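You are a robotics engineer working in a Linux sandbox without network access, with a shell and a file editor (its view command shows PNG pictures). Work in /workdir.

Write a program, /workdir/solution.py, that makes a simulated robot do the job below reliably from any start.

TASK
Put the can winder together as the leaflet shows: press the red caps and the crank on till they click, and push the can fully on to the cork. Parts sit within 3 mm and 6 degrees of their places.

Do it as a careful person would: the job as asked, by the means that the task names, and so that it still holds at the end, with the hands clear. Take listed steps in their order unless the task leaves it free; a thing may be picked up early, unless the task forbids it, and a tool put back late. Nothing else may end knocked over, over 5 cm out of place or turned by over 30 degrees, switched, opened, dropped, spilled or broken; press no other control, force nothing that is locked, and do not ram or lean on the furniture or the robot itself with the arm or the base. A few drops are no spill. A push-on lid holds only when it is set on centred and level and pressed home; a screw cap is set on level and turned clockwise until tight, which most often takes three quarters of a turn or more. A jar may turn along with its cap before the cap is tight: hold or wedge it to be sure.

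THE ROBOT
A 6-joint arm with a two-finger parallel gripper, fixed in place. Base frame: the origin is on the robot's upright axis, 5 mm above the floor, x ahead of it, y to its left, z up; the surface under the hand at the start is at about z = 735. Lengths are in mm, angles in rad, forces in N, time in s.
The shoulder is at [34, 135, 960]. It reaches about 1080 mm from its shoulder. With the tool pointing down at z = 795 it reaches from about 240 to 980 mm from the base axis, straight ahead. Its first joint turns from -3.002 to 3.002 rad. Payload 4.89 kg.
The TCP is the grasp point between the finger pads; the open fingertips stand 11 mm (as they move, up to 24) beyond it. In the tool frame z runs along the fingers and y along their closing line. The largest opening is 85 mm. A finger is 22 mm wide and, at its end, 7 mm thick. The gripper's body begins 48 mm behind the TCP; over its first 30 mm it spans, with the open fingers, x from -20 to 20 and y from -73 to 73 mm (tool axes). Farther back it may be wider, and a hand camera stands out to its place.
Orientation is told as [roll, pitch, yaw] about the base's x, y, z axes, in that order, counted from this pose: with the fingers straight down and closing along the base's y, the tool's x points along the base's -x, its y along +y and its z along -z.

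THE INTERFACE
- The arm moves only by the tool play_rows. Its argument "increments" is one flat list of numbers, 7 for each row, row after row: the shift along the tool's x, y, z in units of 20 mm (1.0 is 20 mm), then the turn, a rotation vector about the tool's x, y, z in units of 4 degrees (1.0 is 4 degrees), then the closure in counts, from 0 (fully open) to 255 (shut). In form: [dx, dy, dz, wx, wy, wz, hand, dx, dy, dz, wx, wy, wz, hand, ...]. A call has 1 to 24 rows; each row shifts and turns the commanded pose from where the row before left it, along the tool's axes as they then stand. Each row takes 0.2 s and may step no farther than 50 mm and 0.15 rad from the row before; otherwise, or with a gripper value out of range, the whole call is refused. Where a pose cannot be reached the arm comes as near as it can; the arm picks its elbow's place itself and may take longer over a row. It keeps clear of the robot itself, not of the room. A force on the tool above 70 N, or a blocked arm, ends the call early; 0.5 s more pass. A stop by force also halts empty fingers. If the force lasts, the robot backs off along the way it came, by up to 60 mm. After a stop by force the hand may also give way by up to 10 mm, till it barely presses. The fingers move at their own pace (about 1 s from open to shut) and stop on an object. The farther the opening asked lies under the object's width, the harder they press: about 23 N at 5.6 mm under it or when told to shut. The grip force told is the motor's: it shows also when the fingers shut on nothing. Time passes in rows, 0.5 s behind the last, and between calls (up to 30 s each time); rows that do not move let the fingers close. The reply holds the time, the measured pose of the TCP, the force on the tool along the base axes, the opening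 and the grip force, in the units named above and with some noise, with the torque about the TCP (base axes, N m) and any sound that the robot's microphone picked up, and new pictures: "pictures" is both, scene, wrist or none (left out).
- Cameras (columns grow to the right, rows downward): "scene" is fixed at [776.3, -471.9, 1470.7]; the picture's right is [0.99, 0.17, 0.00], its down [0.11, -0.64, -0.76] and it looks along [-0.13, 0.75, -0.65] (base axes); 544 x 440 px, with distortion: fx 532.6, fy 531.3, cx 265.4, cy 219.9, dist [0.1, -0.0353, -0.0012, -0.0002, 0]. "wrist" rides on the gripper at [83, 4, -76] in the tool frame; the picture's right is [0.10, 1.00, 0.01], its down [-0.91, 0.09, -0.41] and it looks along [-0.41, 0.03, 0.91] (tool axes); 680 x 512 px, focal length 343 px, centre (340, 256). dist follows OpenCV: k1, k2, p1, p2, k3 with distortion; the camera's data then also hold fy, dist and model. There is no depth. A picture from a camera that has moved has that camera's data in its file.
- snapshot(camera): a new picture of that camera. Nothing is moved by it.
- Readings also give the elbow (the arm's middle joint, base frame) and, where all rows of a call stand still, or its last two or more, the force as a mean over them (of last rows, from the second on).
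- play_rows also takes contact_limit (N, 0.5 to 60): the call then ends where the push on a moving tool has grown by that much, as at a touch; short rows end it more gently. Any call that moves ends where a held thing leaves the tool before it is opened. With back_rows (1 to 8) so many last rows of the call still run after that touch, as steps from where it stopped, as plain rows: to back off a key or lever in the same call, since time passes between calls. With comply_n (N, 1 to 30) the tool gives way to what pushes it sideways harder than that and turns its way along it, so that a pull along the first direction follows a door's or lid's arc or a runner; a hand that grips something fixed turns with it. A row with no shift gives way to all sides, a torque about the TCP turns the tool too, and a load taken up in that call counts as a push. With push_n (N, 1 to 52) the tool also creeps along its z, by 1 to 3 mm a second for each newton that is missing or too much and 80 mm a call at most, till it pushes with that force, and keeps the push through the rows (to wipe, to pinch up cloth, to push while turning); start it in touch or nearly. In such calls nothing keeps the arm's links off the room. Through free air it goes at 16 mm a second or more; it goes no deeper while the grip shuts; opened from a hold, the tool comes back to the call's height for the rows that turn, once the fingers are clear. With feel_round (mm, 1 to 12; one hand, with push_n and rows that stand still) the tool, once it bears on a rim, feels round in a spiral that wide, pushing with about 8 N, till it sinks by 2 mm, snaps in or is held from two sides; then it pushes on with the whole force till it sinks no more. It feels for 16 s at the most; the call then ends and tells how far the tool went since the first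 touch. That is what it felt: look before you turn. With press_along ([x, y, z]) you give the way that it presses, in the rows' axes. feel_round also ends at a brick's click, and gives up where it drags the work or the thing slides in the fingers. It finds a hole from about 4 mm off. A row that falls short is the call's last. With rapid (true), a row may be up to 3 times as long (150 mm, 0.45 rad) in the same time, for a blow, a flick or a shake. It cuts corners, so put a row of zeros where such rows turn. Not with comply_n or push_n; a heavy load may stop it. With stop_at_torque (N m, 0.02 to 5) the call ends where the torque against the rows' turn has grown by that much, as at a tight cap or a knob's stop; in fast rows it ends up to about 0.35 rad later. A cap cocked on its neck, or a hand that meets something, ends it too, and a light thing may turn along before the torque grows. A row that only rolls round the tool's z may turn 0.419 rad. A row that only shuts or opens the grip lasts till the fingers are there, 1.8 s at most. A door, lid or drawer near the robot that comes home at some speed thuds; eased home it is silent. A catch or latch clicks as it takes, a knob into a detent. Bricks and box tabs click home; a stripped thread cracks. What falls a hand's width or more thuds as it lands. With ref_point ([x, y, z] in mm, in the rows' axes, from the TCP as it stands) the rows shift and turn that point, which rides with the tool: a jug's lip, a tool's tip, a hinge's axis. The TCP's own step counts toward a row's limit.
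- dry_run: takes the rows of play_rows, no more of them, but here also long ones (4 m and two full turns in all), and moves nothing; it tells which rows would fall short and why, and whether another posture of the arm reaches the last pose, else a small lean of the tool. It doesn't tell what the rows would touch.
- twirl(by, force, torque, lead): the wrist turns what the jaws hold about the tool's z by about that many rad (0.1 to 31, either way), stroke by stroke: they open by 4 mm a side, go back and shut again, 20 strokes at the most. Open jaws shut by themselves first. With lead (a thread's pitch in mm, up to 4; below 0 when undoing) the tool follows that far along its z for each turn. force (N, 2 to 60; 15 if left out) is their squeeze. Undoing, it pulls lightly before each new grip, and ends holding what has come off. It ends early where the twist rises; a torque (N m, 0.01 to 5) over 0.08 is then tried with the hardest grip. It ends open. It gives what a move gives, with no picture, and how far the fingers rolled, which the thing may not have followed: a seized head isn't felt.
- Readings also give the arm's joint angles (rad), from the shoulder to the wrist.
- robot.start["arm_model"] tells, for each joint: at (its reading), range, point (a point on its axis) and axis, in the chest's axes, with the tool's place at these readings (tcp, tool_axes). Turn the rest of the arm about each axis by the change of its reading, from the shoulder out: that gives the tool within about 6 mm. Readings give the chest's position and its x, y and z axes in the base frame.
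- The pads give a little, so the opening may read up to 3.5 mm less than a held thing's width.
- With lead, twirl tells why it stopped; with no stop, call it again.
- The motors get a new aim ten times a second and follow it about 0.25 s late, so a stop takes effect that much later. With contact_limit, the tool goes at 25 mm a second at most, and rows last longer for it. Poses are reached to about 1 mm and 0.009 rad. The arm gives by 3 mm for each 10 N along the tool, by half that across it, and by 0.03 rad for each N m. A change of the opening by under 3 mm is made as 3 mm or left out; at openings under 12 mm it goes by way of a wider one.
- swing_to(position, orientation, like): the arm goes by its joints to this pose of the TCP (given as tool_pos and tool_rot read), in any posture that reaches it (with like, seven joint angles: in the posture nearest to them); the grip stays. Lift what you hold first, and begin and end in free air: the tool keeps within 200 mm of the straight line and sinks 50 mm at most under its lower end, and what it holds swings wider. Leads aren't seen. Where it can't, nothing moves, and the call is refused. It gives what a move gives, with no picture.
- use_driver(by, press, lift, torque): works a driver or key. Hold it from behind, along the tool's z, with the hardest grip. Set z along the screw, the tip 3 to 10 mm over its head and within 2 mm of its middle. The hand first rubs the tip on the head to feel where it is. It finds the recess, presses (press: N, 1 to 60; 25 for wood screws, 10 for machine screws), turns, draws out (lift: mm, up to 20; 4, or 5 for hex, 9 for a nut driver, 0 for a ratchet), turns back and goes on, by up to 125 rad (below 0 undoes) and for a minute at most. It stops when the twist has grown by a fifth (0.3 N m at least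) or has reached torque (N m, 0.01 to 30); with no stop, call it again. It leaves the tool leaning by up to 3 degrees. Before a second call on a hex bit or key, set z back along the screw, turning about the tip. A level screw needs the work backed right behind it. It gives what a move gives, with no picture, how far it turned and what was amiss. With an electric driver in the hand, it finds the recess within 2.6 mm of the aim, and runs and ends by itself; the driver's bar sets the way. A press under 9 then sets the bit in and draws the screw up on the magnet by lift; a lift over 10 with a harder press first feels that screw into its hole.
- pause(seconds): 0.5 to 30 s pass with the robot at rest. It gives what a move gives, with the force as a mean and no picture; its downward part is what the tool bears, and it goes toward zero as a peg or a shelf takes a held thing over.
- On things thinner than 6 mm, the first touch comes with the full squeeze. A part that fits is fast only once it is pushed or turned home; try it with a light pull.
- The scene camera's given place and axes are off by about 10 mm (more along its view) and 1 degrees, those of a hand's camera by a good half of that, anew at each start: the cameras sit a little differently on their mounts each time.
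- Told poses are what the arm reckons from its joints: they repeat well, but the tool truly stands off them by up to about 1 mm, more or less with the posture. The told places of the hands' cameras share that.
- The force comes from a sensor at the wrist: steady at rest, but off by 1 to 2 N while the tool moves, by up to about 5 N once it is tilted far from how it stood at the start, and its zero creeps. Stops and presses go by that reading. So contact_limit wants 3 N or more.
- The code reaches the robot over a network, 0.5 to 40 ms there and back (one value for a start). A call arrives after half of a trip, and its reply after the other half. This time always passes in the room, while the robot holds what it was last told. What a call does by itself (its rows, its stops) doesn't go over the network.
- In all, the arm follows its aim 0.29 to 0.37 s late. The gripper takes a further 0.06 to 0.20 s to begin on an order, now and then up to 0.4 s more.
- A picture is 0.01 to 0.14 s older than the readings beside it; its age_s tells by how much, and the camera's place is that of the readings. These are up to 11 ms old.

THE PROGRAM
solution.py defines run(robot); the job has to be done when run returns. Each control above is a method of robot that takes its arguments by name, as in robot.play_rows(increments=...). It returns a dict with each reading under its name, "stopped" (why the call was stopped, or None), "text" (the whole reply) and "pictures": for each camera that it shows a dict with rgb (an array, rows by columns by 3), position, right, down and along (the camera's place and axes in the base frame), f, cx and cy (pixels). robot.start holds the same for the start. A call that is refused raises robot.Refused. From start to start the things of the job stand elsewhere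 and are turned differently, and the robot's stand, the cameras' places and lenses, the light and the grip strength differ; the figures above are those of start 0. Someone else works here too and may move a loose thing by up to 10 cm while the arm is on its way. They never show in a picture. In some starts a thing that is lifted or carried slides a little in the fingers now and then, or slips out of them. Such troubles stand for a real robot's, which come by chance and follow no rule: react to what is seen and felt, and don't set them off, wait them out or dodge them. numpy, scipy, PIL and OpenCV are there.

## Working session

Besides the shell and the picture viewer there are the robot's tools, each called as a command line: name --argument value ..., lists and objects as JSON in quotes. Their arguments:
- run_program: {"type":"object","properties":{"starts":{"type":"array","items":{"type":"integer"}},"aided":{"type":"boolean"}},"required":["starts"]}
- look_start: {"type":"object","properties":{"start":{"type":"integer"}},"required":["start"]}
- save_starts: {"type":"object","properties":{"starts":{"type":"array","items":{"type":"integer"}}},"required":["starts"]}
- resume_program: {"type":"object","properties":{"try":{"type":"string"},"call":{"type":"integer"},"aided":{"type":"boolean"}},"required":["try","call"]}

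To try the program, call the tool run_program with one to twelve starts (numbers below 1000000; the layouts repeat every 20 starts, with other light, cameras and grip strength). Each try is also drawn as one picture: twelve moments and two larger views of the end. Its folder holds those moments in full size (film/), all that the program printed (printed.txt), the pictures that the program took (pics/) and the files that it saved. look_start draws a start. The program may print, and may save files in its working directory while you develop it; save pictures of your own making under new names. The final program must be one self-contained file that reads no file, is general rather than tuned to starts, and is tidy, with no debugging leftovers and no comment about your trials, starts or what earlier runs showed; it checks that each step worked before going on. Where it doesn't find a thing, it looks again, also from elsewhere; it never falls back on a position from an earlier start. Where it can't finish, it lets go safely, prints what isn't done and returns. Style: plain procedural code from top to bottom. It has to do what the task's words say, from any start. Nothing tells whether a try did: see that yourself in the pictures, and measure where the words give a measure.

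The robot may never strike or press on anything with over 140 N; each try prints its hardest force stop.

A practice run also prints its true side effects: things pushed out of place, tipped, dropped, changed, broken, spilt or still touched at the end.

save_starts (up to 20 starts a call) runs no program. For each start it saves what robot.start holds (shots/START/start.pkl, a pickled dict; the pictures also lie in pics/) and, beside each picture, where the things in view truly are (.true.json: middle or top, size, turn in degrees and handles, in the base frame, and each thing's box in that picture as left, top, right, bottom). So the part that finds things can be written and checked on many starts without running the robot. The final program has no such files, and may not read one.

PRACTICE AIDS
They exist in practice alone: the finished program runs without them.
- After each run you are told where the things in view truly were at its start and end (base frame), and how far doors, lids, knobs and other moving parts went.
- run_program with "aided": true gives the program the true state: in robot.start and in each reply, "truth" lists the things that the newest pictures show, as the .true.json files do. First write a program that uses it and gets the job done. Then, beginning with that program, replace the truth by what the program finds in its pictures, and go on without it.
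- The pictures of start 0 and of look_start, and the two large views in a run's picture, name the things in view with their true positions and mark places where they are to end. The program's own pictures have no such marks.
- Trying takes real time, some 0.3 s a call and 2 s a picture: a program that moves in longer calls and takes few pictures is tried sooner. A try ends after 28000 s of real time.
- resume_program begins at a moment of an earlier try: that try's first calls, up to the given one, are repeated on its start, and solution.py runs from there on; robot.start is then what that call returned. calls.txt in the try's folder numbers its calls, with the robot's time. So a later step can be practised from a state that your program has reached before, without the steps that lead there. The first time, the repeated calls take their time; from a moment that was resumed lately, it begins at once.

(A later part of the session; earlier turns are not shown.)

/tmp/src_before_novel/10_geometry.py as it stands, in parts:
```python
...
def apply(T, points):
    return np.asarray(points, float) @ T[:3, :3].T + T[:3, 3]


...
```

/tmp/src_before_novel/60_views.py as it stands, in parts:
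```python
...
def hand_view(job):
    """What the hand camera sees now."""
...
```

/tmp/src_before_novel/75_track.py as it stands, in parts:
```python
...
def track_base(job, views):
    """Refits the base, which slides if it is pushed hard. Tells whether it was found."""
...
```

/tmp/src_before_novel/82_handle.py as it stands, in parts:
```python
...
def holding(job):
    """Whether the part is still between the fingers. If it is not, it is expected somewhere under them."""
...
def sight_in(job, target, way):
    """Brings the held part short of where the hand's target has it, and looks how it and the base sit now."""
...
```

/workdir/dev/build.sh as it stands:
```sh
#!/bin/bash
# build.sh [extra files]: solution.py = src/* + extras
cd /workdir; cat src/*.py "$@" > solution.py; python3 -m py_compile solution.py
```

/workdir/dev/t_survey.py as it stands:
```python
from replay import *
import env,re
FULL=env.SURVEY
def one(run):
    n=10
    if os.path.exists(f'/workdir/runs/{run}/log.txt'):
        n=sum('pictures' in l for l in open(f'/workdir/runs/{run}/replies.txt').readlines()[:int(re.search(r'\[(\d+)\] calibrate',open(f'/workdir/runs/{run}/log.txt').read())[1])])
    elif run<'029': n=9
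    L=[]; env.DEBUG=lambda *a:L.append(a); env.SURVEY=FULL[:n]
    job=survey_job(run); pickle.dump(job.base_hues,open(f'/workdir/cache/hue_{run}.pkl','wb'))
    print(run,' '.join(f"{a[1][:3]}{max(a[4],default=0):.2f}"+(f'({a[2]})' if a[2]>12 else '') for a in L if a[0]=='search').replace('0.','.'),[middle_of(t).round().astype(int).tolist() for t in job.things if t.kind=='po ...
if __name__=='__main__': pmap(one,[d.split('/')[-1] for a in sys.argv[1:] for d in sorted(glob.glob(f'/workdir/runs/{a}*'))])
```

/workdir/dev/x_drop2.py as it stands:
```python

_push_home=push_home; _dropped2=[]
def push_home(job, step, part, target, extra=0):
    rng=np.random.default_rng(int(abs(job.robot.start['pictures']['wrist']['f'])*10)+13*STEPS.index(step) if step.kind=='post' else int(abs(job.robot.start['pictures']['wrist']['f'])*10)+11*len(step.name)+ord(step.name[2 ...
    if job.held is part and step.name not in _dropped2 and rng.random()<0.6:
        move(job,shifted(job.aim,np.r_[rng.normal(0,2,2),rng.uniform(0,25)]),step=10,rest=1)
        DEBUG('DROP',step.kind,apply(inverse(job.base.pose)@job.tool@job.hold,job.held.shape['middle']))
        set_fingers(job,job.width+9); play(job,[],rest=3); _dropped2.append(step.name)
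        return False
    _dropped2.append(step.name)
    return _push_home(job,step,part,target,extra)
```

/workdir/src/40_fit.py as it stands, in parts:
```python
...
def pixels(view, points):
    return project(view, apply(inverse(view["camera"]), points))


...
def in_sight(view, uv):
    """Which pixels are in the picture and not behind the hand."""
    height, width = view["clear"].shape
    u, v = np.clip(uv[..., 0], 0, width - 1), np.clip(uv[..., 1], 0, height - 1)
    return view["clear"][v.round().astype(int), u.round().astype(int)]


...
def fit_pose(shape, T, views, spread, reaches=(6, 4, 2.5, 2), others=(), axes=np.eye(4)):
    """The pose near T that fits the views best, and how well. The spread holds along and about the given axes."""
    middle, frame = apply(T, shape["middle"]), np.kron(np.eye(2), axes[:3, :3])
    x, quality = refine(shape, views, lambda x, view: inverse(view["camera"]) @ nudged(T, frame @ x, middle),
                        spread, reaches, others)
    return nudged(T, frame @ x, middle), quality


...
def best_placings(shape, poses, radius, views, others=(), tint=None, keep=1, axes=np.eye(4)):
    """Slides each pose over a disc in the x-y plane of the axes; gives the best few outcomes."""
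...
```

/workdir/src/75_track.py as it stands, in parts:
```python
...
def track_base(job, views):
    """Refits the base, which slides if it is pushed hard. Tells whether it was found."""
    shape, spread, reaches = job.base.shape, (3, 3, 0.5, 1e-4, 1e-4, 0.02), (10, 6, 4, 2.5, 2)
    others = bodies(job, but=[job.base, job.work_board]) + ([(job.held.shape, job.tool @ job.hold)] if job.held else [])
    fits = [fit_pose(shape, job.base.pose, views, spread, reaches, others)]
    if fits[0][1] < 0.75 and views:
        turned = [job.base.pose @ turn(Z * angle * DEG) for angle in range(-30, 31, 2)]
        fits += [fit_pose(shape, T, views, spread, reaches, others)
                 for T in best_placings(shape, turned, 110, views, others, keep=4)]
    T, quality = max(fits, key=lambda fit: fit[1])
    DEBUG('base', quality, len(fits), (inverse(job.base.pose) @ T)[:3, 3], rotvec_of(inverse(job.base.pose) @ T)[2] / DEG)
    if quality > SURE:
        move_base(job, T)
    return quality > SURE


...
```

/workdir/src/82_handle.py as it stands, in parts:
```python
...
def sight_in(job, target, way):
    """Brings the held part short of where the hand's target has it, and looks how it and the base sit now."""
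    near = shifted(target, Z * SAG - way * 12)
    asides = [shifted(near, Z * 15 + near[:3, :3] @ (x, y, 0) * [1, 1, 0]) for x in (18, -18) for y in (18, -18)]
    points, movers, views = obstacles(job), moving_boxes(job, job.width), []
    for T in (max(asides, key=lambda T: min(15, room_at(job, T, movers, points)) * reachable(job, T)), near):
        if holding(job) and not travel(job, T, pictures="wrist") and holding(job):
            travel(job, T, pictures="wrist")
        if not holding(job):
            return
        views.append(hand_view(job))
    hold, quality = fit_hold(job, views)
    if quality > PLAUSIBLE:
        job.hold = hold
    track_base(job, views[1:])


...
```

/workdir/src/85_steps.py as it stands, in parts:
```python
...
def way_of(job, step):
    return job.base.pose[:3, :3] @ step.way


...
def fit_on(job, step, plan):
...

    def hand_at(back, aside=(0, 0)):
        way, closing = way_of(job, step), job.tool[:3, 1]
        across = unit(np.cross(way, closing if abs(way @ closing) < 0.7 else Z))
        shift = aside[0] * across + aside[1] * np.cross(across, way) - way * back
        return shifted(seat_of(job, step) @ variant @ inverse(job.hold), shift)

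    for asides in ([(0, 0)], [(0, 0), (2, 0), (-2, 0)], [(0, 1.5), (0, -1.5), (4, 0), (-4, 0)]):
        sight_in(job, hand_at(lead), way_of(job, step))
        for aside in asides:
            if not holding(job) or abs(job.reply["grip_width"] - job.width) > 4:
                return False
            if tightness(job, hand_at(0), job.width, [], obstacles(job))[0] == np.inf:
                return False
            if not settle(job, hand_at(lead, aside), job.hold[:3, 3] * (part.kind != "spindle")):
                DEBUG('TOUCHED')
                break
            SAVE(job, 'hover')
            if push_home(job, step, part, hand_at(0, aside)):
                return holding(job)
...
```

```bash
cd /workdir && python3 dev/t_survey.py 023 024 027 028 2>&1 | cut -c1-150; python3 dev/t_around.py new
```

```text
023_start152 spi.77 can.72 gui.83 cap.73 cap.80(15) cra.76 spo.88 pos.80 pos.85 [[882, 330, 790], [953, 316, 790]]
023_start151 spi.83 can.66(26) gui.77 cap.75 cap.71 cra.74 spo.86 pos.88 pos.87 [[831, 108, 808], [523, 152, 757]]
023_start153 spi.83 can.82 gui.73 cap.73 cap.70 cra.70 spo.88 pos.77 pos.71 [[921, -45, 799], [608, 4, 747]]
023_start154 spi.83 can.77 gui.80 cap.75 cap.66 cra.67 spo.84 pos.86 pos.83 [[723, 16, 808], [616, -50, 808]]
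023_start155 spi.74 can.73 gui.64 cap.71 cap.73 cra.73 spo.83 pos.73 pos.77 [[333, 454, 802], [517, 530, 802]]
023_start156 spi.79 can.67 gui.81 cap.74 cap.70 cra.78 spo.90 pos.84 pos.64 [[1030, 113, 797], [832, 8, 798]]
023_start157 spi.86 can.80 gui.80 cap.69 cap.76 cra.71 spo.82 pos.78 pos.76 [[859, 204, 807], [570, 260, 807]]
023_start158 spi.83 can.80 gui.83 cap.73 cap.76 cra.70 spo.87 pos.89 pos.86 [[827, -411, 740], [384, -299, 741]]
023_start160 spi.81 can.76 gui.75 cap.65 cap.63 cra.67 spo.85 pos.74 pos.86 [[601, 251, 793], [974, 36, 784]]
023_start159 spi.83 can.75 gui.76 cap.68 cap.73 cra.76 spo.83 pos.88 pos.83 [[902, 115, 810], [810, 71, 811]]
024_start158 spi.85 can.80 gui.83 cap.74 cap.76 cra.70 spo.88 pos.89 pos.87 [[827, -411, 740], [384, -299, 741]]
024_start152 spi.78 can.71 gui.84 cap.74 cap.79(15) cra.79 spo.91 pos.83 pos.86 [[882, 330, 790], [953, 316, 790]]
024_start58 spi.80 can.77 gui.81 cap.70 cap.68 cra.69 spo.87 pos.68 pos.83 [[376, -290, 740], [841, -426, 742]]
024_start72 spi.84 can.77(16) gui.79 cap.69 cap.76 cra.67 spo.90 pos.76 pos.85 [[954, 315, 789], [883, 329, 789]]
027_start1018 spi.84 can.78 gui.78 cap.73 cap.73 cra.72 spo.85 pos.85 pos.68(36) [[828, -417, 740], [375, -289, 741]]
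027_start1058 spi.78 can.78 gui.81 cap.75 cap.72 cra.72 spo.88 pos.91 pos.89 [[377, -287, 741], [825, -412, 738]]
027_start1278 spi.81 can.75 gui.82 cap.69 cap.73 cra.75 spo.86 pos.89 pos.68(45) [[828, -419, 740], [382, -299, 740]]
027_start1318 spi.77 can.76 gui.76 cap.69 cap.67 cra.64 spo.84 pos.84 pos.83 [[381, -299, 740], [828, -414, 737]]
027_start158 spi.84 can.79 gui.80 cap.73 cap.75 cra.71 spo.88 pos.87 pos.86 [[827, -411, 740], [384, -299, 741]]
027_start1398 spi.81 can.77 gui.81 cap.77 cap.73 cra.77 spo.87 pos.88 pos.91 [[384, -294, 741], [823, -413, 741]]
028_start162 spi.84 can.69 gui.78 cap.73 cap.79 cra.68 spo.87 pos.82 pos.80 [[789, 217, 807], [460, 311, 807]]
028_start161 spi.82 can.77 gui.70 cap.73 cap.73 cra.72 spo.92 pos.73 pos.89 [[769, 151, 799], [611, 117, 750]]
028_start164 spi.81 can.74 gui.66 cap.74 cap.77 cra.73 spo.89 pos.81 pos.81 [[620, -373, 795], [507, -284, 795]]
028_start163 spi.83 can.72 gui.80 cap.67 cap.70 cra.75 spo.85 pos.79 pos.88 [[763, 131, 800], [1048, -42, 749]]
028_start166 spi.81 can.66 gui.72 cap.68 cap.71 cra.69 spo.84 pos.80 pos.74 [[947, 307, 806], [934, 239, 807]]
028_start165 spi.77 can.71 gui.78 cap.63 cap.74 cra.70 spo.86 pos.65 pos.83(18) [[804, -27, 795], [551, 129, 756]]
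028_start167 spi.79 can.77 gui.75 cap.70 cap.76(15) cra.72 spo.89 pos.89 pos.83 [[1020, 64, 780], [1028, 172, 789]]
028_start168 spi.81 can.74 gui.72 cap.72 cap.72(18) cra.69 spo.86 pos.80 pos.86 [[843, 60, 805], [654, 1, 755]]
028_start169 spi.83 can.75 gui.79 cap.72 cap.77 cra.74 spo.90 pos.82 pos.73 [[823, 184, 788], [764, 73, 788]]
028_start170 spi.82 can.77 gui.81 cap.70 cap.73 cra.65 spo.87 pos.77 pos.83 [[602, 257, 792], [967, 92, 781]]
028_start171 spi.80 can.67 gui.63 cap.68 cap.63 cra.66 spo.78 pos.73 pos.63(15) [[832, 109, 808], [525, 140, 754]]
028_start173 spi.84 can.80 gui.81 cap.75 cap.73 cra.78 spo.88 pos.89 pos.93 [[922, -45, 799], [602, -1, 747]]
62 512 found 59 mean q 0.744193548387097
031_start2000/d194_guide@540.pkl [(0.0, 0.0), (0.0, 0.31), (0.0, 0.0), (0.82, 0.0)] 27
031_start2002/d070_cap@200.pkl [(0.0, 0.0), (0.0, 0.0), (0.0, 0.0), (0.0, 0.47)] 37
031_start2004/d025_spindle@94.pkl [(0.0, 0.27), (0.39, 0.48), (0.0, 0.42), (0.41, 0.42)] 169
031_start2005/d042_cap@107.pkl [(0.0, 0.0), (0.71, 0.57)] 6
031_start2008/d048_cap@182.pkl [(0.0, 0.0), (0.0, 0.52), (0.56, 0.52)] 29
```

```bash
cd /workdir && dev/build.sh dev/x_debug.py dev/x_drop2.py
```

```text
(no output)
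```

run_program --starts '[2023,2031,2027,2030,2033,2036]' --aided true

```text
start 2023: the program ran to its end; ended at 1278 s after 412 calls; force stops 0; side effects: winder can on the floor; picture: runs/033_start2023/film.png
truly, at the start (base frame, mm): slotted post middle [1051.0, -37.0, 750.0], turned -59.0 degrees; slotted post middle [763.0, 131.0, 801.0], turned 125.0 degrees; winder spindle middle [470.0, 430.0, 773.0], turned -126.0 degrees; edged can middle [820.0, 61.0, 773.0], turned 43.0 degrees; twine spool middle [855.0, 214.0, 778.0], turned 53.0 degrees; green twine guide middle [928.0, 13.0, 793.0], turned 17.0 degrees; red post cap middle [498.0, 603.0, 757.0], turned 124.0 degrees; red post cap middle [631.0, 533.0, 757.0], turned -117.0 degrees; crank middle [593.0, 471.0, 761.0], turned -178.0 degrees
truly, at the end (base frame, mm): slotted post middle [632.0, 341.0, 812.0], turned -47.0 degrees; slotted post middle [690.0, 278.0, 812.0], turned 133.0 degrees; winder spindle middle [679.0, 290.0, 850.0], turned 43.0 degrees; twine spool middle [855.0, 214.0, 778.0], turned 53.0 degrees; green twine guide middle [928.0, 13.0, 793.0], turned 17.0 degrees; red post cap middle [690.0, 278.0, 864.0], turned -47.0 degrees; red post cap middle [632.0, 341.0, 864.0], turned 133.0 degrees; crank middle [601.0, 374.0, 829.0], turned -1.0 degrees; winder base middle [722.0, 300.0, 788.0], turned -47.0 degrees; blue work board middle [708.0, 301.0, 759.0], turned -47.0 degrees; can winder leaflet middle [895.0, 474.0, 873.0], turned -47.0 degrees
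Not done: can; twine guide; spool

start 2031: the program ran to its end; ended at 1100 s after 471 calls; force stops 0; side effects: winder twine was dropped, not set down; picture: runs/033_start2031/film.png
truly, at the start (base frame, mm): slotted post middle [524.0, 141.0, 757.0], turned 30.0 degrees; slotted post middle [831.0, 109.0, 808.0], turned 140.0 degrees; winder spindle middle [324.0, 507.0, 780.0], turned -134.0 degrees; edged can middle [689.0, 159.0, 780.0], turned 46.0 degrees; twine spool middle [768.0, 328.0, 785.0], turned 33.0 degrees; green twine guide middle [796.0, 148.0, 801.0], turned -76.0 degrees; red post cap middle [347.0, 636.0, 764.0], turned -5.0 degrees; red post cap middle [463.0, 677.0, 764.0], turned 10.0 degrees; crank middle [464.0, 556.0, 767.0], turned 41.0 degrees; blue work board middle [572.0, 388.0, 766.0], turned -44.0 degrees; winder base middle [586.0, 388.0, 795.0], turned -44.0 degrees
truly, at the end (base frame, mm): slotted post middle [478.0, 427.0, 820.0], turned 136.0 degrees; slotted post middle [541.0, 365.0, 820.0], turned 136.0 degrees; winder spindle middle [529.0, 377.0, 858.0], turned 46.0 degrees; edged can middle [585.0, 323.0, 858.0], turned 46.0 degrees; twine spool middle [653.0, 369.0, 814.0], turned 21.0 degrees; green twine guide middle [611.0, 416.0, 812.0], turned 136.0 degrees; red post cap middle [478.0, 427.0, 872.0], turned -44.0 degrees; red post cap middle [541.0, 365.0, 872.0], turned -44.0 degrees; crank middle [446.0, 458.0, 836.0], turned 31.0 degrees; winder base middle [572.0, 391.0, 795.0], turned -44.0 degrees; blue work board middle [572.0, 388.0, 766.0], turned -44.0 degrees; can winder leaflet middle [750.0, 570.0, 880.0], turned -44.0 degrees
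The can winder is assembled.

start 2027: the program crashed; ended at 4173 s after 899 calls; force stops 0; side effects: none; picture: runs/033_start2027/film.png
truly, at the start (base frame, mm): slotted post middle [1019.0, 63.0, 782.0], turned 21.0 degrees; slotted post middle [1028.0, 172.0, 790.0], turned 123.0 degrees; winder spindle middle [502.0, 467.0, 764.0], turned -137.0 degrees; edged can middle [830.0, 121.0, 764.0], turned 43.0 degrees; twine spool middle [876.0, 168.0, 769.0], turned 92.0 degrees; green twine guide middle [909.0, 84.0, 783.0], turned 172.0 degrees; red post cap middle [565.0, 506.0, 749.0], turned 12.0 degrees; red post cap middle [498.0, 651.0, 746.0], turned -158.0 degrees; crank middle [628.0, 523.0, 752.0], turned 44.0 degrees
truly, at the end (base frame, mm): slotted post middle [626.0, 243.0, 801.0], turned -7.0 degrees; slotted post middle [708.0, 232.0, 801.0], turned 173.0 degrees; winder spindle middle [692.0, 234.0, 838.0], turned 82.0 degrees; edged can middle [771.0, 223.0, 837.0], turned 82.0 degrees; twine spool middle [876.0, 168.0, 769.0], turned 92.0 degrees; green twine guide middle [650.0, 413.0, 783.0], turned 130.0 degrees; red post cap middle [610.0, 160.0, 740.0], turned 156.0 degrees; red post cap middle [704.0, 93.0, 745.0], turned 161.0 degrees; crank middle [583.0, 248.0, 817.0], turned 81.0 degrees; winder base middle [717.0, 269.0, 778.0], turned -7.0 degrees; blue work board middle [731.0, 343.0, 751.0], turned -47.0 degrees; can winder leaflet middle [918.0, 515.0, 865.0], turned -47.0 degrees
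Traceback (most recent call last):
  File "solution.py", line 1991, in run
    assemble(job)
    ~~~~~~~~^^^^^
  File "solution.py", line 1962, in assemble
    failures += not mount(job, steps[0])
                    ~~~~~^^^^^^^^^^^^^^^
  File "solution.py", line 1767, in mount
    if not locate(job, part, astray=attempt > 0):
           ~~~~~~^^^^^^^^^^^^^^^^^^^^^^^^^^^^^^^
  File "solution.py", line 1230, in locate
    if close_look(job, part, T):
       ~~~~~~~~~~^^^^^^^^^^^^^^
  File "solution.py", line 1196, in close_look
    views = look_around(job, middle_of(part), 200, bearings, subject=part, lowest=60)
  File "solution.py", line 1178, in look_around
    return [view for bearing in bearings for view in look_at(job, target, distance, bearing, dip, **limits)]
                                                     ~~~~~~~^^^^^^^^^^^^^^^^^^^^^^^^^^^^^^^^^^^^^^^^^^^^^^^
  File "solution.py", line 761, in look_at
    travel(job, T, pictures="wrist")
    ~~~~~~^^^^^^^^^^^^^^^^^^^^^^^^^^
  File "solution.py", line 681, in travel
    arrived = play(job, plan_route(job, job.aim, target, opening), rest=1, **options)
  File "solution.py", line 562, in play
    read(job, job.robot.play_rows(increments=rows[first:first + 24].ravel().tolist(), **options))
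              ~~~~~~~~~~~~~~~~~~~^^^^^^^^^^^^^^^^^^^^^^^^^^^^^^^^^^^^^^^^^^^^^^^^^^^^^^^^^^^^^^^
  File "solution.py", line 2008, in g
    _N[0]+=1; assert _N[0]<900,'too long'; r=f(**k)
                     ^^^^^^^^^
AssertionError: too long

start 2030: the program ran to its end; ended at 931 s after 428 calls; force stops 0; side effects: none; picture: runs/033_start2030/film.png
truly, at the start (base frame, mm): slotted post middle [602.0, 257.0, 792.0], turned 137.0 degrees; slotted post middle [967.0, 92.0, 783.0], turned -71.0 degrees; winder spindle middle [361.0, 489.0, 764.0], turned -131.0 degrees; edged can middle [746.0, 166.0, 764.0], turned 49.0 degrees; twine spool middle [788.0, 289.0, 769.0], turned -5.0 degrees; green twine guide middle [853.0, 111.0, 785.0], turned 106.0 degrees; red post cap middle [427.0, 645.0, 748.0], turned 27.0 degrees; red post cap middle [309.0, 649.0, 744.0], turned 148.0 degrees; crank middle [481.0, 534.0, 751.0], turned 23.0 degrees; winder base middle [629.0, 388.0, 779.0], turned -41.0 degrees; blue work board middle [615.0, 387.0, 750.0], turned -41.0 degrees
truly, at the end (base frame, mm): slotted post middle [600.0, 362.0, 804.0], turned 139.0 degrees; slotted post middle [533.0, 419.0, 804.0], turned -41.0 degrees; winder spindle middle [587.0, 373.0, 842.0], turned 49.0 degrees; edged can middle [645.0, 322.0, 842.0], turned 49.0 degrees; twine spool middle [711.0, 371.0, 798.0], turned -18.0 degrees; green twine guide middle [665.0, 416.0, 796.0], turned 139.0 degrees; red post cap middle [533.0, 419.0, 855.0], turned -41.0 degrees; red post cap middle [600.0, 362.0, 855.0], turned -41.0 degrees; crank middle [499.0, 449.0, 820.0], turned 47.0 degrees; winder base middle [629.0, 388.0, 779.0], turned -41.0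 degrees; blue work board middle [615.0, 387.0, 750.0], turned -41.0 degrees; can winder leaflet middle [781.0, 580.0, 864.0], turned -41.0 degrees
The can winder is assembled.

start 2033: the program ran to its end; ended at 1108 s after 521 calls; force stops 0; side effects: winder twine was dropped, not set down; picture: runs/033_start2033/film.png
truly, at the start (base frame, mm): slotted post middle [921.0, -45.0, 799.0], turned 75.0 degrees; slotted post middle [606.0, 11.0, 747.0], turned -102.0 degrees; winder spindle middle [427.0, 367.0, 771.0], turned -138.0 degrees; edged can middle [778.0, -9.0, 771.0], turned 42.0 degrees; twine spool middle [829.0, 112.0, 776.0], turned -119.0 degrees; green twine guide middle [862.0, -70.0, 792.0], turned -18.0 degrees; red post cap middle [463.0, 499.0, 754.0], turned -80.0 degrees; red post cap middle [614.0, 492.0, 754.0], turned -21.0 degrees; crank middle [552.0, 435.0, 758.0], turned 177.0 degrees
truly, at the end (base frame, mm): slotted post middle [664.0, 211.0, 811.0], turned -48.0 degrees; slotted post middle [604.0, 278.0, 811.0], turned -48.0 degrees; winder spindle middle [653.0, 223.0, 851.0], turned 42.0 degrees; edged can middle [706.0, 164.0, 851.0], turned 42.0 degrees; twine spool middle [778.0, 205.0, 806.0], turned -145.0 degrees; green twine guide middle [739.0, 257.0, 804.0], turned -48.0 degrees; red post cap middle [664.0, 211.0, 864.0], turned 132.0 degrees; red post cap middle [604.0, 278.0, 865.0], turned -48.0 degrees; crank middle [573.0, 311.0, 828.0], turned -134.0 degrees; winder base middle [697.0, 234.0, 786.0], turned -48.0 degrees; blue work board middle [677.0, 233.0, 756.0], turned -48.0 degrees; can winder leaflet middle [861.0, 403.0, 870.0], turned -48.0 degrees
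The can winder is assembled.

start 2036: the program ran to its end; ended at 1098 s after 541 calls; force stops 0; side effects: winder twine was dropped, not set down; picture: runs/033_start2036/film.png
truly, at the start (base frame, mm): slotted post middle [831.0, 8.0, 798.0], turned 121.0 degrees; slotted post middle [1029.0, 113.0, 798.0], turned -59.0 degrees; winder spindle middle [490.0, 419.0, 771.0], turned -137.0 degrees; edged can middle [824.0, 74.0, 771.0], turned 43.0 degrees; twine spool middle [833.0, 175.0, 776.0], turned -30.0 degrees; green twine guide middle [907.0, 50.0, 791.0], turned -143.0 degrees; red post cap middle [549.0, 561.0, 756.0], turned 54.0 degrees; red post cap middle [653.0, 579.0, 753.0], turned -180.0 degrees; crank middle [602.0, 478.0, 759.0], turned 177.0 degrees
truly, at the end (base frame, mm): slotted post middle [647.0, 335.0, 809.0], turned 133.0 degrees; slotted post middle [705.0, 275.0, 809.0], turned -47.0 degrees; winder spindle middle [694.0, 286.0, 846.0], turned 43.0 degrees; edged can middle [744.0, 232.0, 846.0], turned 43.0 degrees; twine spool middle [812.0, 272.0, 804.0], turned 47.0 degrees; green twine guide middle [773.0, 319.0, 802.0], turned -46.0 degrees; red post cap middle [647.0, 335.0, 859.0], turned -47.0 degrees; red post cap middle [705.0, 275.0, 859.0], turned 133.0 degrees; crank middle [617.0, 367.0, 825.0], turned 27.0 degrees; winder base middle [735.0, 297.0, 786.0], turned -47.0 degrees; blue work board middle [722.0, 297.0, 758.0], turned -47.0 degrees; can winder leaflet middle [907.0, 471.0, 872.0], turned -47.0 degrees
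The can winder is assembled.
```

```bash
cd /workdir && python3 dev/brief.py 033 | cut -c1-900; grep -c "out of reach" runs/033*/replies.txt
```

```text
033_start2023 |pos h@19(3,0d) DROPpos@24 NH@26 h@30(12,1d,q0.5) NH@39 NH@51 NH@69 |pos stop@87 |spi |cap DROPcap@166 NH@168 LOSTcap@170 PRESScap@179 25Ns |cap DROPcap@211 NH@213 LOSTcap@215 PRESScap@224 18Ns |cra 2Ns |can DROPcan@285 NH@287 LOSTcan@289 loc@295:.6 loc@298:.57 loc@302:.56 stop@302 pre@303:0.47 LOSTcan@313 loc@319:.27 loc@321:.42 loc@323:.38 loc@325:.48 loc@328:.36 WIDE@328 loc@340:.0 loc@340:.0 WIDE@340 loc@357:.0 |can loc@362:.44 loc@365:.3 loc@370:.46 loc@373:.43 loc@377:.31 loc@379:.37 WIDE@379 loc@391:.0 loc@391:.0 WIDE@391 loc@408:.0 |can 
     pos -1,0,-1 pos 1,1,-1 spi -2,0,-1 cap 1,1,0 cap -1,0,0 cra -1,0,0 can 234,-771,-826 gui 341,-89,-12 spo 81,-2,-29 >> Not done: can; twine guide; spool
033_start2027 |pos LOSTpos@23 DROPpos@40 NH@42 h@46(16,16d) TOUCHED@48 h@50(3,0d) TOUCHED@52 |pos |spi |cap h@140(2,0d) 41Ns |cap h@173(1,0d,q0.58) 41Ns TU@194 |cra DROPcra@219 NH@221 LOSTcra@223 3Ns TU@255 |can DROPcan@280 NH@282 LOSTcan@284 stop@290 5N TU@342 |gui DROPgui@366 NH@368 LOSTgui@370 stop@376 stop@393 h@404(0,0d,q0.55) TOUCHED@422 TOUCHED@426 TOUCHED@430 LOSTgui@432 stop@438 stop@459 LOSTgui@485 loc@491:.36 WIDE@491 loc@503:.34 WIDE@503 chk@523can chk@523cra chk@523cap chk@523cap chk@523spi chk@523pos chk@523pos chk@527can chk@527cra chk@527cap chk@527cap chk@527spi chk@527pos chk@527pos MISSINGcan@527 MISSINGcra@527 MISSINGcap@527 MISSINGcap@527 MISSINGspi@527 MISSINGpos@527 MISSINGpos@527 |pos loc@529:.7 loc@532:.5 POP@534 POP@534 loc@536:.23 loc@541:.51 loc@544:.67 loc@548:.5 loc@550:.55 loc@553:.57 loc@557:.52 stop@557NONE NUDGE[-4@557 POP@558 POP@558 stop@566NONE NUDGEN
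     pos 5,-1,-1 pos 7,-13,-1 spi 5,-4,0 cap 7,-13,0 cap 5,-1,0 cra 5,-20,0 can 3,7,0 gui -184,-61,-12 spo 89,-57,-28 >> ^^^^^^^^^^^^^^^^^^^^^^^^^^^^^^^^^^^^^^^^^^^^^^^^^^^^^^
  File "solution.py", line 2008, in g
    _N[0]+=1; assert _N[0]<900,'too long'; r=f(**k)
                     ^^^^^^^^^
AssertionError: too long
033_start2030 |pos DROPpos@25 NH@27 LOSTpos@29 |pos DROPpos@78 NH@80 h@84(12,0d) TOUCHED@86 TOUCHED@90 h@92(3,4d) |spi |cap 47Ns |cap DROPcap@197 NH@199 h@203(25,0d,q0.29) TOUCHED@205 h@207(15,0d,q0.28) TOUCHED@209 h@211(13,0d,q0.24) 24Ns |cra 3Ns |can DROPcan@294 NH@296 LOSTcan@298 stop@305 5N TU@358 |gui DROPgui@385 NH@387 h@391(7,1d,q0.49) |spo |Non 
     pos 0,0,0 pos 0,0,0 spi -1,0,0 cap 0,0,0 cap 0,0,0 cra -2,0,0 can -1,0,0 gui -1,0,0 spo 0,0,0 >> OK
033_start2031 |pos DROPpos@24 NH@26 LOSTpos@28 |pos DROPpos@68 NH@70 LOSTpos@72 |spi h@118(2,5d) DROPspi@120 NH@122 LOSTspi@124 TU@133 |cap 24Ns |cap DROPcap@191 NH@193 LOSTcap@195 PRESScap@204 39Ns |cra 3Ns TU@259 |can DROPcan@293 NH@295 LOSTcan@297 8N TU@344 |gui DROPgui@373 NH@375 LOSTgui@377 stop@383 stop@399 h@407(0,4d) |spo DROPspo@457 NH@459 LOSTspo@461 |Non 
     pos 1,-1,-1 pos 1,-1,-1 spi 0,-1,-1 cap 1,-1,0 cap 1,-1,0 cra 0,-1,-1 can 0,0,-1 gui 1,0,-1 spo 0,0,-1 >> OK
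033_start2033 |pos DROPpos@21 NH@23 h@27(18,5d) chk@38pos chk@42pos MISSINGpos@42 |pos loc@44:.79 |pos DROPpos@85 NH@87 h@91(0,0d,q0.42) NH@101 TOUCHED@104 h@106(0,0d,q0.44) NH@117 NH@129 TOUCHED@132 h@134(0,0d,q0.47) |spi h@181(2,5d) DROPspi@185 NH@187 LOSTspi@189 |cap DROPcap@216 NH@218 LOSTcap@220 PRESScap@229 39Ns |cap 31Ns |cra DROPcra@291 NH@293 LOSTcra@295 1Ns |can DROPcan@344 NH@346 LOSTcan@348 stop@354 h@366(2,1d) h@383(3,0d) 6N TU@409 |gui DROPgui@435 NH@437 LOSTgui@439 stop@445 |spo DROPspo@503 NH@505 LOSTspo@507 |Non 
     pos 0,0,-1 pos 0,0,-1 spi 0,0,0 cap 0,0,1 cap 0,0,0 cra 0,-1,0 can 0,0,0 gui 1,1,0 spo 1,-1,0 >> OK
033_start2036 |pos DROPpos@28 NH@30 TOUCHED@36 NH@54 NH@80 NH@103 NH@114 h@117(3,0d) |pos |spi DROPspi@192 NH@194 LOSTspi@196 |cap DROPcap@223 NH@225 LOSTcap@227 PRESScap@236 43Ns TU@257 |cap 32N PRESScap@300 42Ns |cra 2Ns |can DROPcan@367 NH@369 LOSTcan@371 5N TU@412 |gui DROPgui@440 NH@442 LOSTgui@444 stop@450 stop@470 |spo DROPspo@527 NH@529 LOSTspo@531 |Non 
     pos 0,0,0 pos 1,-1,0 spi 0,0,1 cap 1,-1,1 cap 0,0,1 cra -1,-1,1 can -1,-1,1 gui 1,0,1 spo 1,0,1 >> OK
runs/033_start2023/replies.txt:0
runs/033_start2027/replies.txt:0
runs/033_start2030/replies.txt:0
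runs/033_start2031/replies.txt:0
runs/033_start2033/replies.txt:0
runs/033_start2036/replies.txt:0
```

```bash
cd /workdir && awk -F'[][]' '$2>=366 && $2<=492' runs/033_start2027/log.txt | grep -v '] push\|search' | cut -c1-130; echo; awk -F'[][]' '$2>=285 && $2<=314' runs/033_start2023/log.txt | cut -c1-130
```

```text
[366] DROP guide [ 7.91 43.27 93.55]
[368] NOT HOME twine guide
[370] LOST guide None
[371] around
[376] locate guide 2 0.68 [0.2 0. ]
[376] stopover 0 1 0.5 None
[376] stopover 2 2 9.55 None
[376] WAYOUT 455.56 [43.47 11.65  0.  ] 6.21 6.21
[376] WAYOUT 451.58 [43.47 11.65  0.  ] 6.21 6.21
[376] stopover 1 3 9.15 5.72
[376] plan False (np.float64(5.722705880780771), np.float64(25.942107114671956))
[377] pregrasp 0.62 [0.3 0.1]
[379] at grasp [ 0.21 -0.55 -0.32] [0.7 0.9 0.8]
[381] closed 26.0 25.94 35.4 [0.64 0.86 0.8 ]
[381] WAYOUT 435.24 [43.47 11.65  0.  ] 6.09 6.09
[384] hold 0.47 0.67 [-0.05  0.03  0.44] [-0.03  0.1   0.05]
[384] base 0.75 5 [-50.97 -69.2    0.02] 0.02
[386] stopped stopped in row 9: the force on the tool changed by as much a
[388] around
[393] locate guide 2 0.74 [0.2 0.1]
[393] stopover 0 1 0.5 9.2
[393] plan False (np.float64(9.200303165637235), np.float64(25.942107114671956))
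[394] pregrasp 0.8 [0.1 0.1]
[399] at grasp [-0.13  0.14 -0.05] [-0.5  0.2  0.4]
[401] closed 26.0 25.94 35.0 [-0.55  0.12  0.42]
[404] hold 0.2 0.55 [ 0.07  0.12 -0.09] [ 0.   -0.31  0.03]
[404] base 0.58 5 [-77.51  -0.28   0.01] 2.06
[406] stopped stopped in row 10: the force on the tool changed by as much 
[408] around
[413] locate guide 2 0.66 [0.4 1.7]
[413] plan True (np.float64(0.17197811253254291), np.float64(25.942107114671956))
[414] pregrasp 0.65 [0.3 0. ]
[415] at grasp [ 0.22 -0.3  -0.14] [0.4 0.5 0.3]
[417] closed 26.0 25.94 35.5 [0.27 0.33 0.32]
[420] hold 0.28 0.64 [ 0.03 -0.02  0.22] [-0.11  0.3   0.  ]
[420] base 0.37 5 [88.2  64.01  0.04] 7.57
[421] stopped stopped in row 3: the force on the tool changed by as much a
[422] TOUCHED
[424] hold 0.26 0.64 [-0.01  0.07 -0.  ] [-0.08  0.18  0.  ]
[424] base 0.38 5 [88.92 62.41 -0.02] 8.67
[425] stopped stopped in row 3: the force on the tool changed by as much a
[426] TOUCHED
[428] hold 0.3 0.63 [-0.04  0.08 -0.18] [-0.07  0.12  0.01]
[428] base 0.32 5 [91.58 62.88  0.15] 7.8
[429] stopped stopped in row 3: the force on the tool changed by as much a
[430] TOUCHED
[431] stopped stopped in row 6: the held thing left the tool; the commande
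[432] LOST guide None
[433] around
[438] locate guide 2 0.64 [0.2 0.2]
[438] stopover 0 1 0.5 None
[438] stopover 2 2 9.88 None
[438] stopover 1 3 9.26 1.87
[438] plan False (np.float64(1.8714931838470246), np.float64(25.942107114671956))
[439] pregrasp 0.59 [0.3 0.2]
[444] at grasp [-0.34 -0.45  0.12] [-0.1  0.2  0.3]
[446] closed 26.0 25.94 35.2 [0.06 0.19 0.2 ]
[449] hold 0.46 0.67 [ 0.08 -0.1   0.1 ] [-0.01  0.26 -0.1 ]
[449] base 0.22 5 [-58.49 -61.12  -0.01] 9.64
[451] stopped stopped in row 9: the force on the tool changed by as much a
[453] around
[459] locate guide 2 0.65 [0.2 0.1]
[459] stopover 0 1 0.5 11.39
[459] plan False (np.float64(11.391445758175124), np.float64(25.942107114671956))
[461] pregrasp 0.58 [0.7 0.1]
[463] at grasp [ 0.1   0.18 -0.31] [-0.2  0.3 -0.3]
[465] closed 26.0 25.94 35.2 [-0.1   0.22 -0.24]
[468] hold 0.42 0.81 [ 0.74 -0.21  0.55] [ 0.16  0.11 -0.15]
[468] base 0.28 5 [-74.82  86.57   0.17] -2.5
[470] stopped stopped in row 10: the force on the tool changed by as much 
[472] around
[477] locate guide 2 0.63 [0.5 1.2]
[477] plan True (np.float64(0.020702028435989065), np.float64(25.942107114671956))
[478] pregrasp 0.66 [0.3 0. ]
[480] at grasp [ 0.11  0.32 -0.04] [ 0.   0.2 -0.1]
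[482] closed 26.0 25.94 34.5 [0.1  0.27 0.05]
[484] stopped stopped in row 10: the held thing left the tool; the command
[485] LOST guide None
[486] around
[491] locate guide 2 0.36 [1.3 0.7]
[491] WIDE

[285] DROP can [129.78 -39.56 111.6 ]
[287] NOT HOME can
[289] LOST can None
[290] around
[293] search can 4 [0.24 0.04 0.   0.  ] [0.]
[293] search can 42 [0.5  0.49 0.28 0.27 0.26] [0.49 0.49 0.28 0.35 0.39]
[293] search can 17 [0.34 0.34 0.29 0.28 0.28] [0.41 0.29 0.31 0.36 0.4 ]
[293] search can 106 [0.48 0.35 0.34 0.33 0.33] [0.5  0.35 0.25 0.33 0.34]
[295] search can 27 [0.6  0.59 0.59 0.35 0.33] [0.6  0.59 0.6  0.35 0.  ]
[295] locate can 2 0.6 [0.5 0. ]
[298] search can 27 [0.57 0.56 0.54 0.24 0.24] [0.57 0.56 0.57 0.15 0.19]
[298] locate can 3 0.57 [0.4 0. ]
[302] search can 25 [0.56 0.56 0.53 0.24 0.23] [0.56 0.56 0.56 0.38 0.21]
[302] locate can 4 0.56 [0.3 0. ]
[302] stopover 0 1 3.04 6.7
[302] plan False (np.float64(6.703904956699269), np.float64(48.348520513640345))
[303] pregrasp 0.47 [0.3 0. ]
[308] at grasp [ 0.04 -0.43 -0.57] [ 2.2  1.4 -1.5]
[310] closed 47.9 48.35 27.1 [ 2.06  1.63 -1.54]
[312] stopped stopped in row 4: the held thing left the tool; the commande
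[313] LOST can None
[314] around
```

```bash
cd /workdir && python3 - <<'E'
import sys; sys.path.insert(0,'dev'); from ed import *
sub('''        job.hold = hold
    track_base(job, views[1:])
''','''        job.hold = hold
''')
sub('''and looks how it and the base sit now."""''','''and looks how it sits in the hand now."""''')
sub('''        sight_in(job, hand_at(lead), way_of(job, step))
''','''        sight_in(job, hand_at(lead), way_of(job, step))
        if holding(job):
            track_base(job, [hand_view(job)])
''')
sub('''        fits += [fit_pose(shape, T, views, spread, reaches, others)
                 for T in best_placings(shape, turned, 110, views, others, keep=4)]
''','''        for T in best_placings(shape, turned, 110, views, others, keep=4):
            if sum(in_sight(view, pixels(view, apply(T, shape["points"]))).mean() for view in views) > 0.45:
                fits.append(fit_pose(shape, T, views, spread, reaches, others))
''')
E
grep -h '\] base ' runs/0[123]*/log.txt | awk '$4>1' | sort -k3,3nr | head -30 | cut -c1-80
sed -n 308,313p runs/033_start2023/replies.txt | cut -c1-330
python3 - <<'E'
import cv2,numpy as np,glob
fs=sorted(glob.glob('/workdir/runs/033_start2023/s*_can@302.jpg'))[:3]+glob.glob('/workdir/runs/033_start2023/s*_can@303.jpg')
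cv2.imwrite('/workdir/view/a.png',np.hstack([cv2.resize(cv2.imread(f),(380,380)) for f in fs]))
E
```

```text
[126] base 0.97 [-0.21 -0.15  0.08] 0.03
[119] base 0.96 [ 0.15 -0.15  0.04] 0.03
[93] base 0.96 [0.02 0.34 0.15] -0.04
[143] base 0.95 [ 0.27  0.24 -0.11] -0.02
[71] base 0.95 [ 0.16 -0.09  0.05] 0.08
[132] base 0.94 [ 0.21  0.07 -0.24] -0.0
[172] base 0.94 [ 0.2  -0.24 -0.  ] -0.01
[49] base 0.94 [-0.12 -0.04  0.14] 0.0
[83] base 0.94 [ 0.13 -0.19 -0.03] 0.03
[96] base 0.94 [-0.06  0.23  0.07] -0.03
[116] base 0.93 [ 0.05 -0.09 -0.  ] -0.01
[163] base 0.93 [-0.32 -0.12  0.26] -0.08
[206] base 0.93 [ 0.02 -0.23 -0.15] -0.02
[111] base 0.92 [-0.18 -0.21  0.04] -0.01
[197] base 0.92 [-3.04 -1.54 -0.04] -1.29
[198] base 0.91 5 [-14.87  -3.32   0.01] -3.78
[215] base 0.91 [-0.09  0.21  0.03] -0.01
[223] base 0.91 5 [-16.58  -2.96  -0.03] -4.22
[59] base 0.9 [-0.14  0.   -0.29] -0.08
[145] base 0.89 [-0.01  0.3  -0.03] 0.03
[245] base 0.89 5 [-13.09  -5.3   -0.01] -2.22
[88] base 0.89 5 [-11.47  -7.63  -0.16] 0.13
[328] base 0.88 5 [39.23 71.48  0.01] -0.07
[452] base 0.85 5 [ 5.61  8.77 -0.19] -0.54
[310] base 0.83 5 [-39.21 -71.35  -0.01] 0.1
[463] base 0.82 5 [-14.14 -37.01  -0.1 ] 20.98
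[1925] base 0.77 5 [-48.42 -64.07  -0.01] 1.36
[384] base 0.75 5 [-50.97 -69.2    0.02] 0.02
[434] base 0.75 5 [-0.34 -0.1   0.07] -0.04
[103] base 0.73 5 [ 0.56 -0.14  0.15] -0.13
[308] play_rows {'contact_limit': 5} 9 t: 695.4 | tool_pos: [814.3, 142.3, 786.0] | tool_rot: [-0.007, 0.917, -1.105] | force: [2.2, 1.4, -1.5] | moment: [0.01, 0.26, 0.26] | grip_width: 66.2 | finger_force: 0.2
[309] play_rows {} 2 t: 696.8 | tool_pos: [814.0, 143.2, 785.8] | tool_rot: [0.007, 0.915, -1.094] | force: [2.2, 1.5, -1.4] | mean force: [2.01, 1.61, -1.5] | moment: [0.01, 0.27, 0.25] | grip_width: 47.9 | finger_force: 17.8
[310] play_rows {} 2 t: 697.9 | tool_pos: [814.0, 143.2, 785.8] | tool_rot: [0.007, 0.915, -1.094] | force: [1.8, 1.4, -1.6] | mean force: [2.06, 1.63, -1.54] | moment: [0.05, 0.24, 0.19] | grip_width: 47.9 | finger_force: 27.1
[311] play_rows {} 5 t: 699.5 | tool_pos: [814.0, 142.3, 825.3] | tool_rot: [0.005, 0.915, -1.094] | force: [1.7, 2.3, -2.5] | moment: [0.02, 0.3, 0.2] | grip_width: 47.9 | finger_force: 27.0
[312] play_rows {'pictures': 'wrist'} 22 t: 701.1 | tool_pos: [799.7, 142.1, 924.7] | tool_rot: [0.122, 0.868, -0.988] | force: [2.3, 1.8, -2.0] | moment: [0.06, 0.32, 0.26] | grip_width: 40.3 | finger_force: 0.0 | stopped in row 4: the held thing left the tool; the commanded pose is now the measured one
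[313] play_rows {} 2 t: 702.7 | tool_pos: [799.7, 142.2, 925.2] | tool_rot: [0.122, 0.866, -0.988] | force: [2.2, 2.0, -1.8] | mean force: [2.24, 1.96, -1.79] | moment: [0.03, 0.31, 0.26] | grip_width: 0.0 | finger_force: 20.5
```

View /workdir/view/a.png

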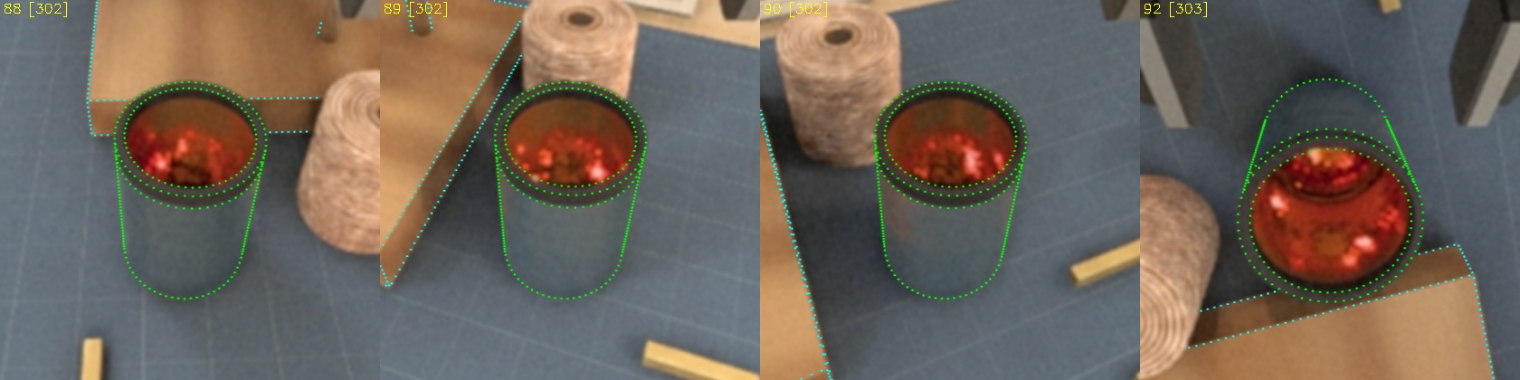

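```bash
cd /workdir; cat dev/final.sh; dev/final.sh; wc solution.py; ls src; wc -l src/*
```

```text
#!/bin/bash
cd /workdir; cat src/*.py | grep -vE '^\s*(DEBUG|SHOW|SAVE|TRUTH|FINAL)\(|# DEBUG' > solution.py; python3 -m py_compile solution.py; grep -nE 'DEBUG|SHOW|SAVE|FINAL|truth' solution.py; wc -l solution.py; awk 'length>120{n++}END{print n+0,"long lines"}' solution.py; python3 -m pyflakes solution.py 2>/dev/null
1953 solution.py
0 long lines
 1953 12572 95686 solution.py
00_head.py
10_geometry.py
20_solids.py
30_kit.py
40_fit.py
50_arm.py
60_views.py
65_find.py
70_survey.py
75_track.py
80_grips.py
82_handle.py
85_steps.py
87_mend.py
90_run.py
   15 src/00_head.py
   47 src/10_geometry.py
   69 src/20_solids.py
   70 src/30_kit.py
  204 src/40_fit.py
  278 src/50_arm.py
   79 src/60_views.py
  272 src/65_find.py
  122 src/70_survey.py
  146 src/75_track.py
  184 src/80_grips.py
  135 src/82_handle.py
  169 src/85_steps.py
  137 src/87_mend.py
   70 src/90_run.py
 1997 total
```

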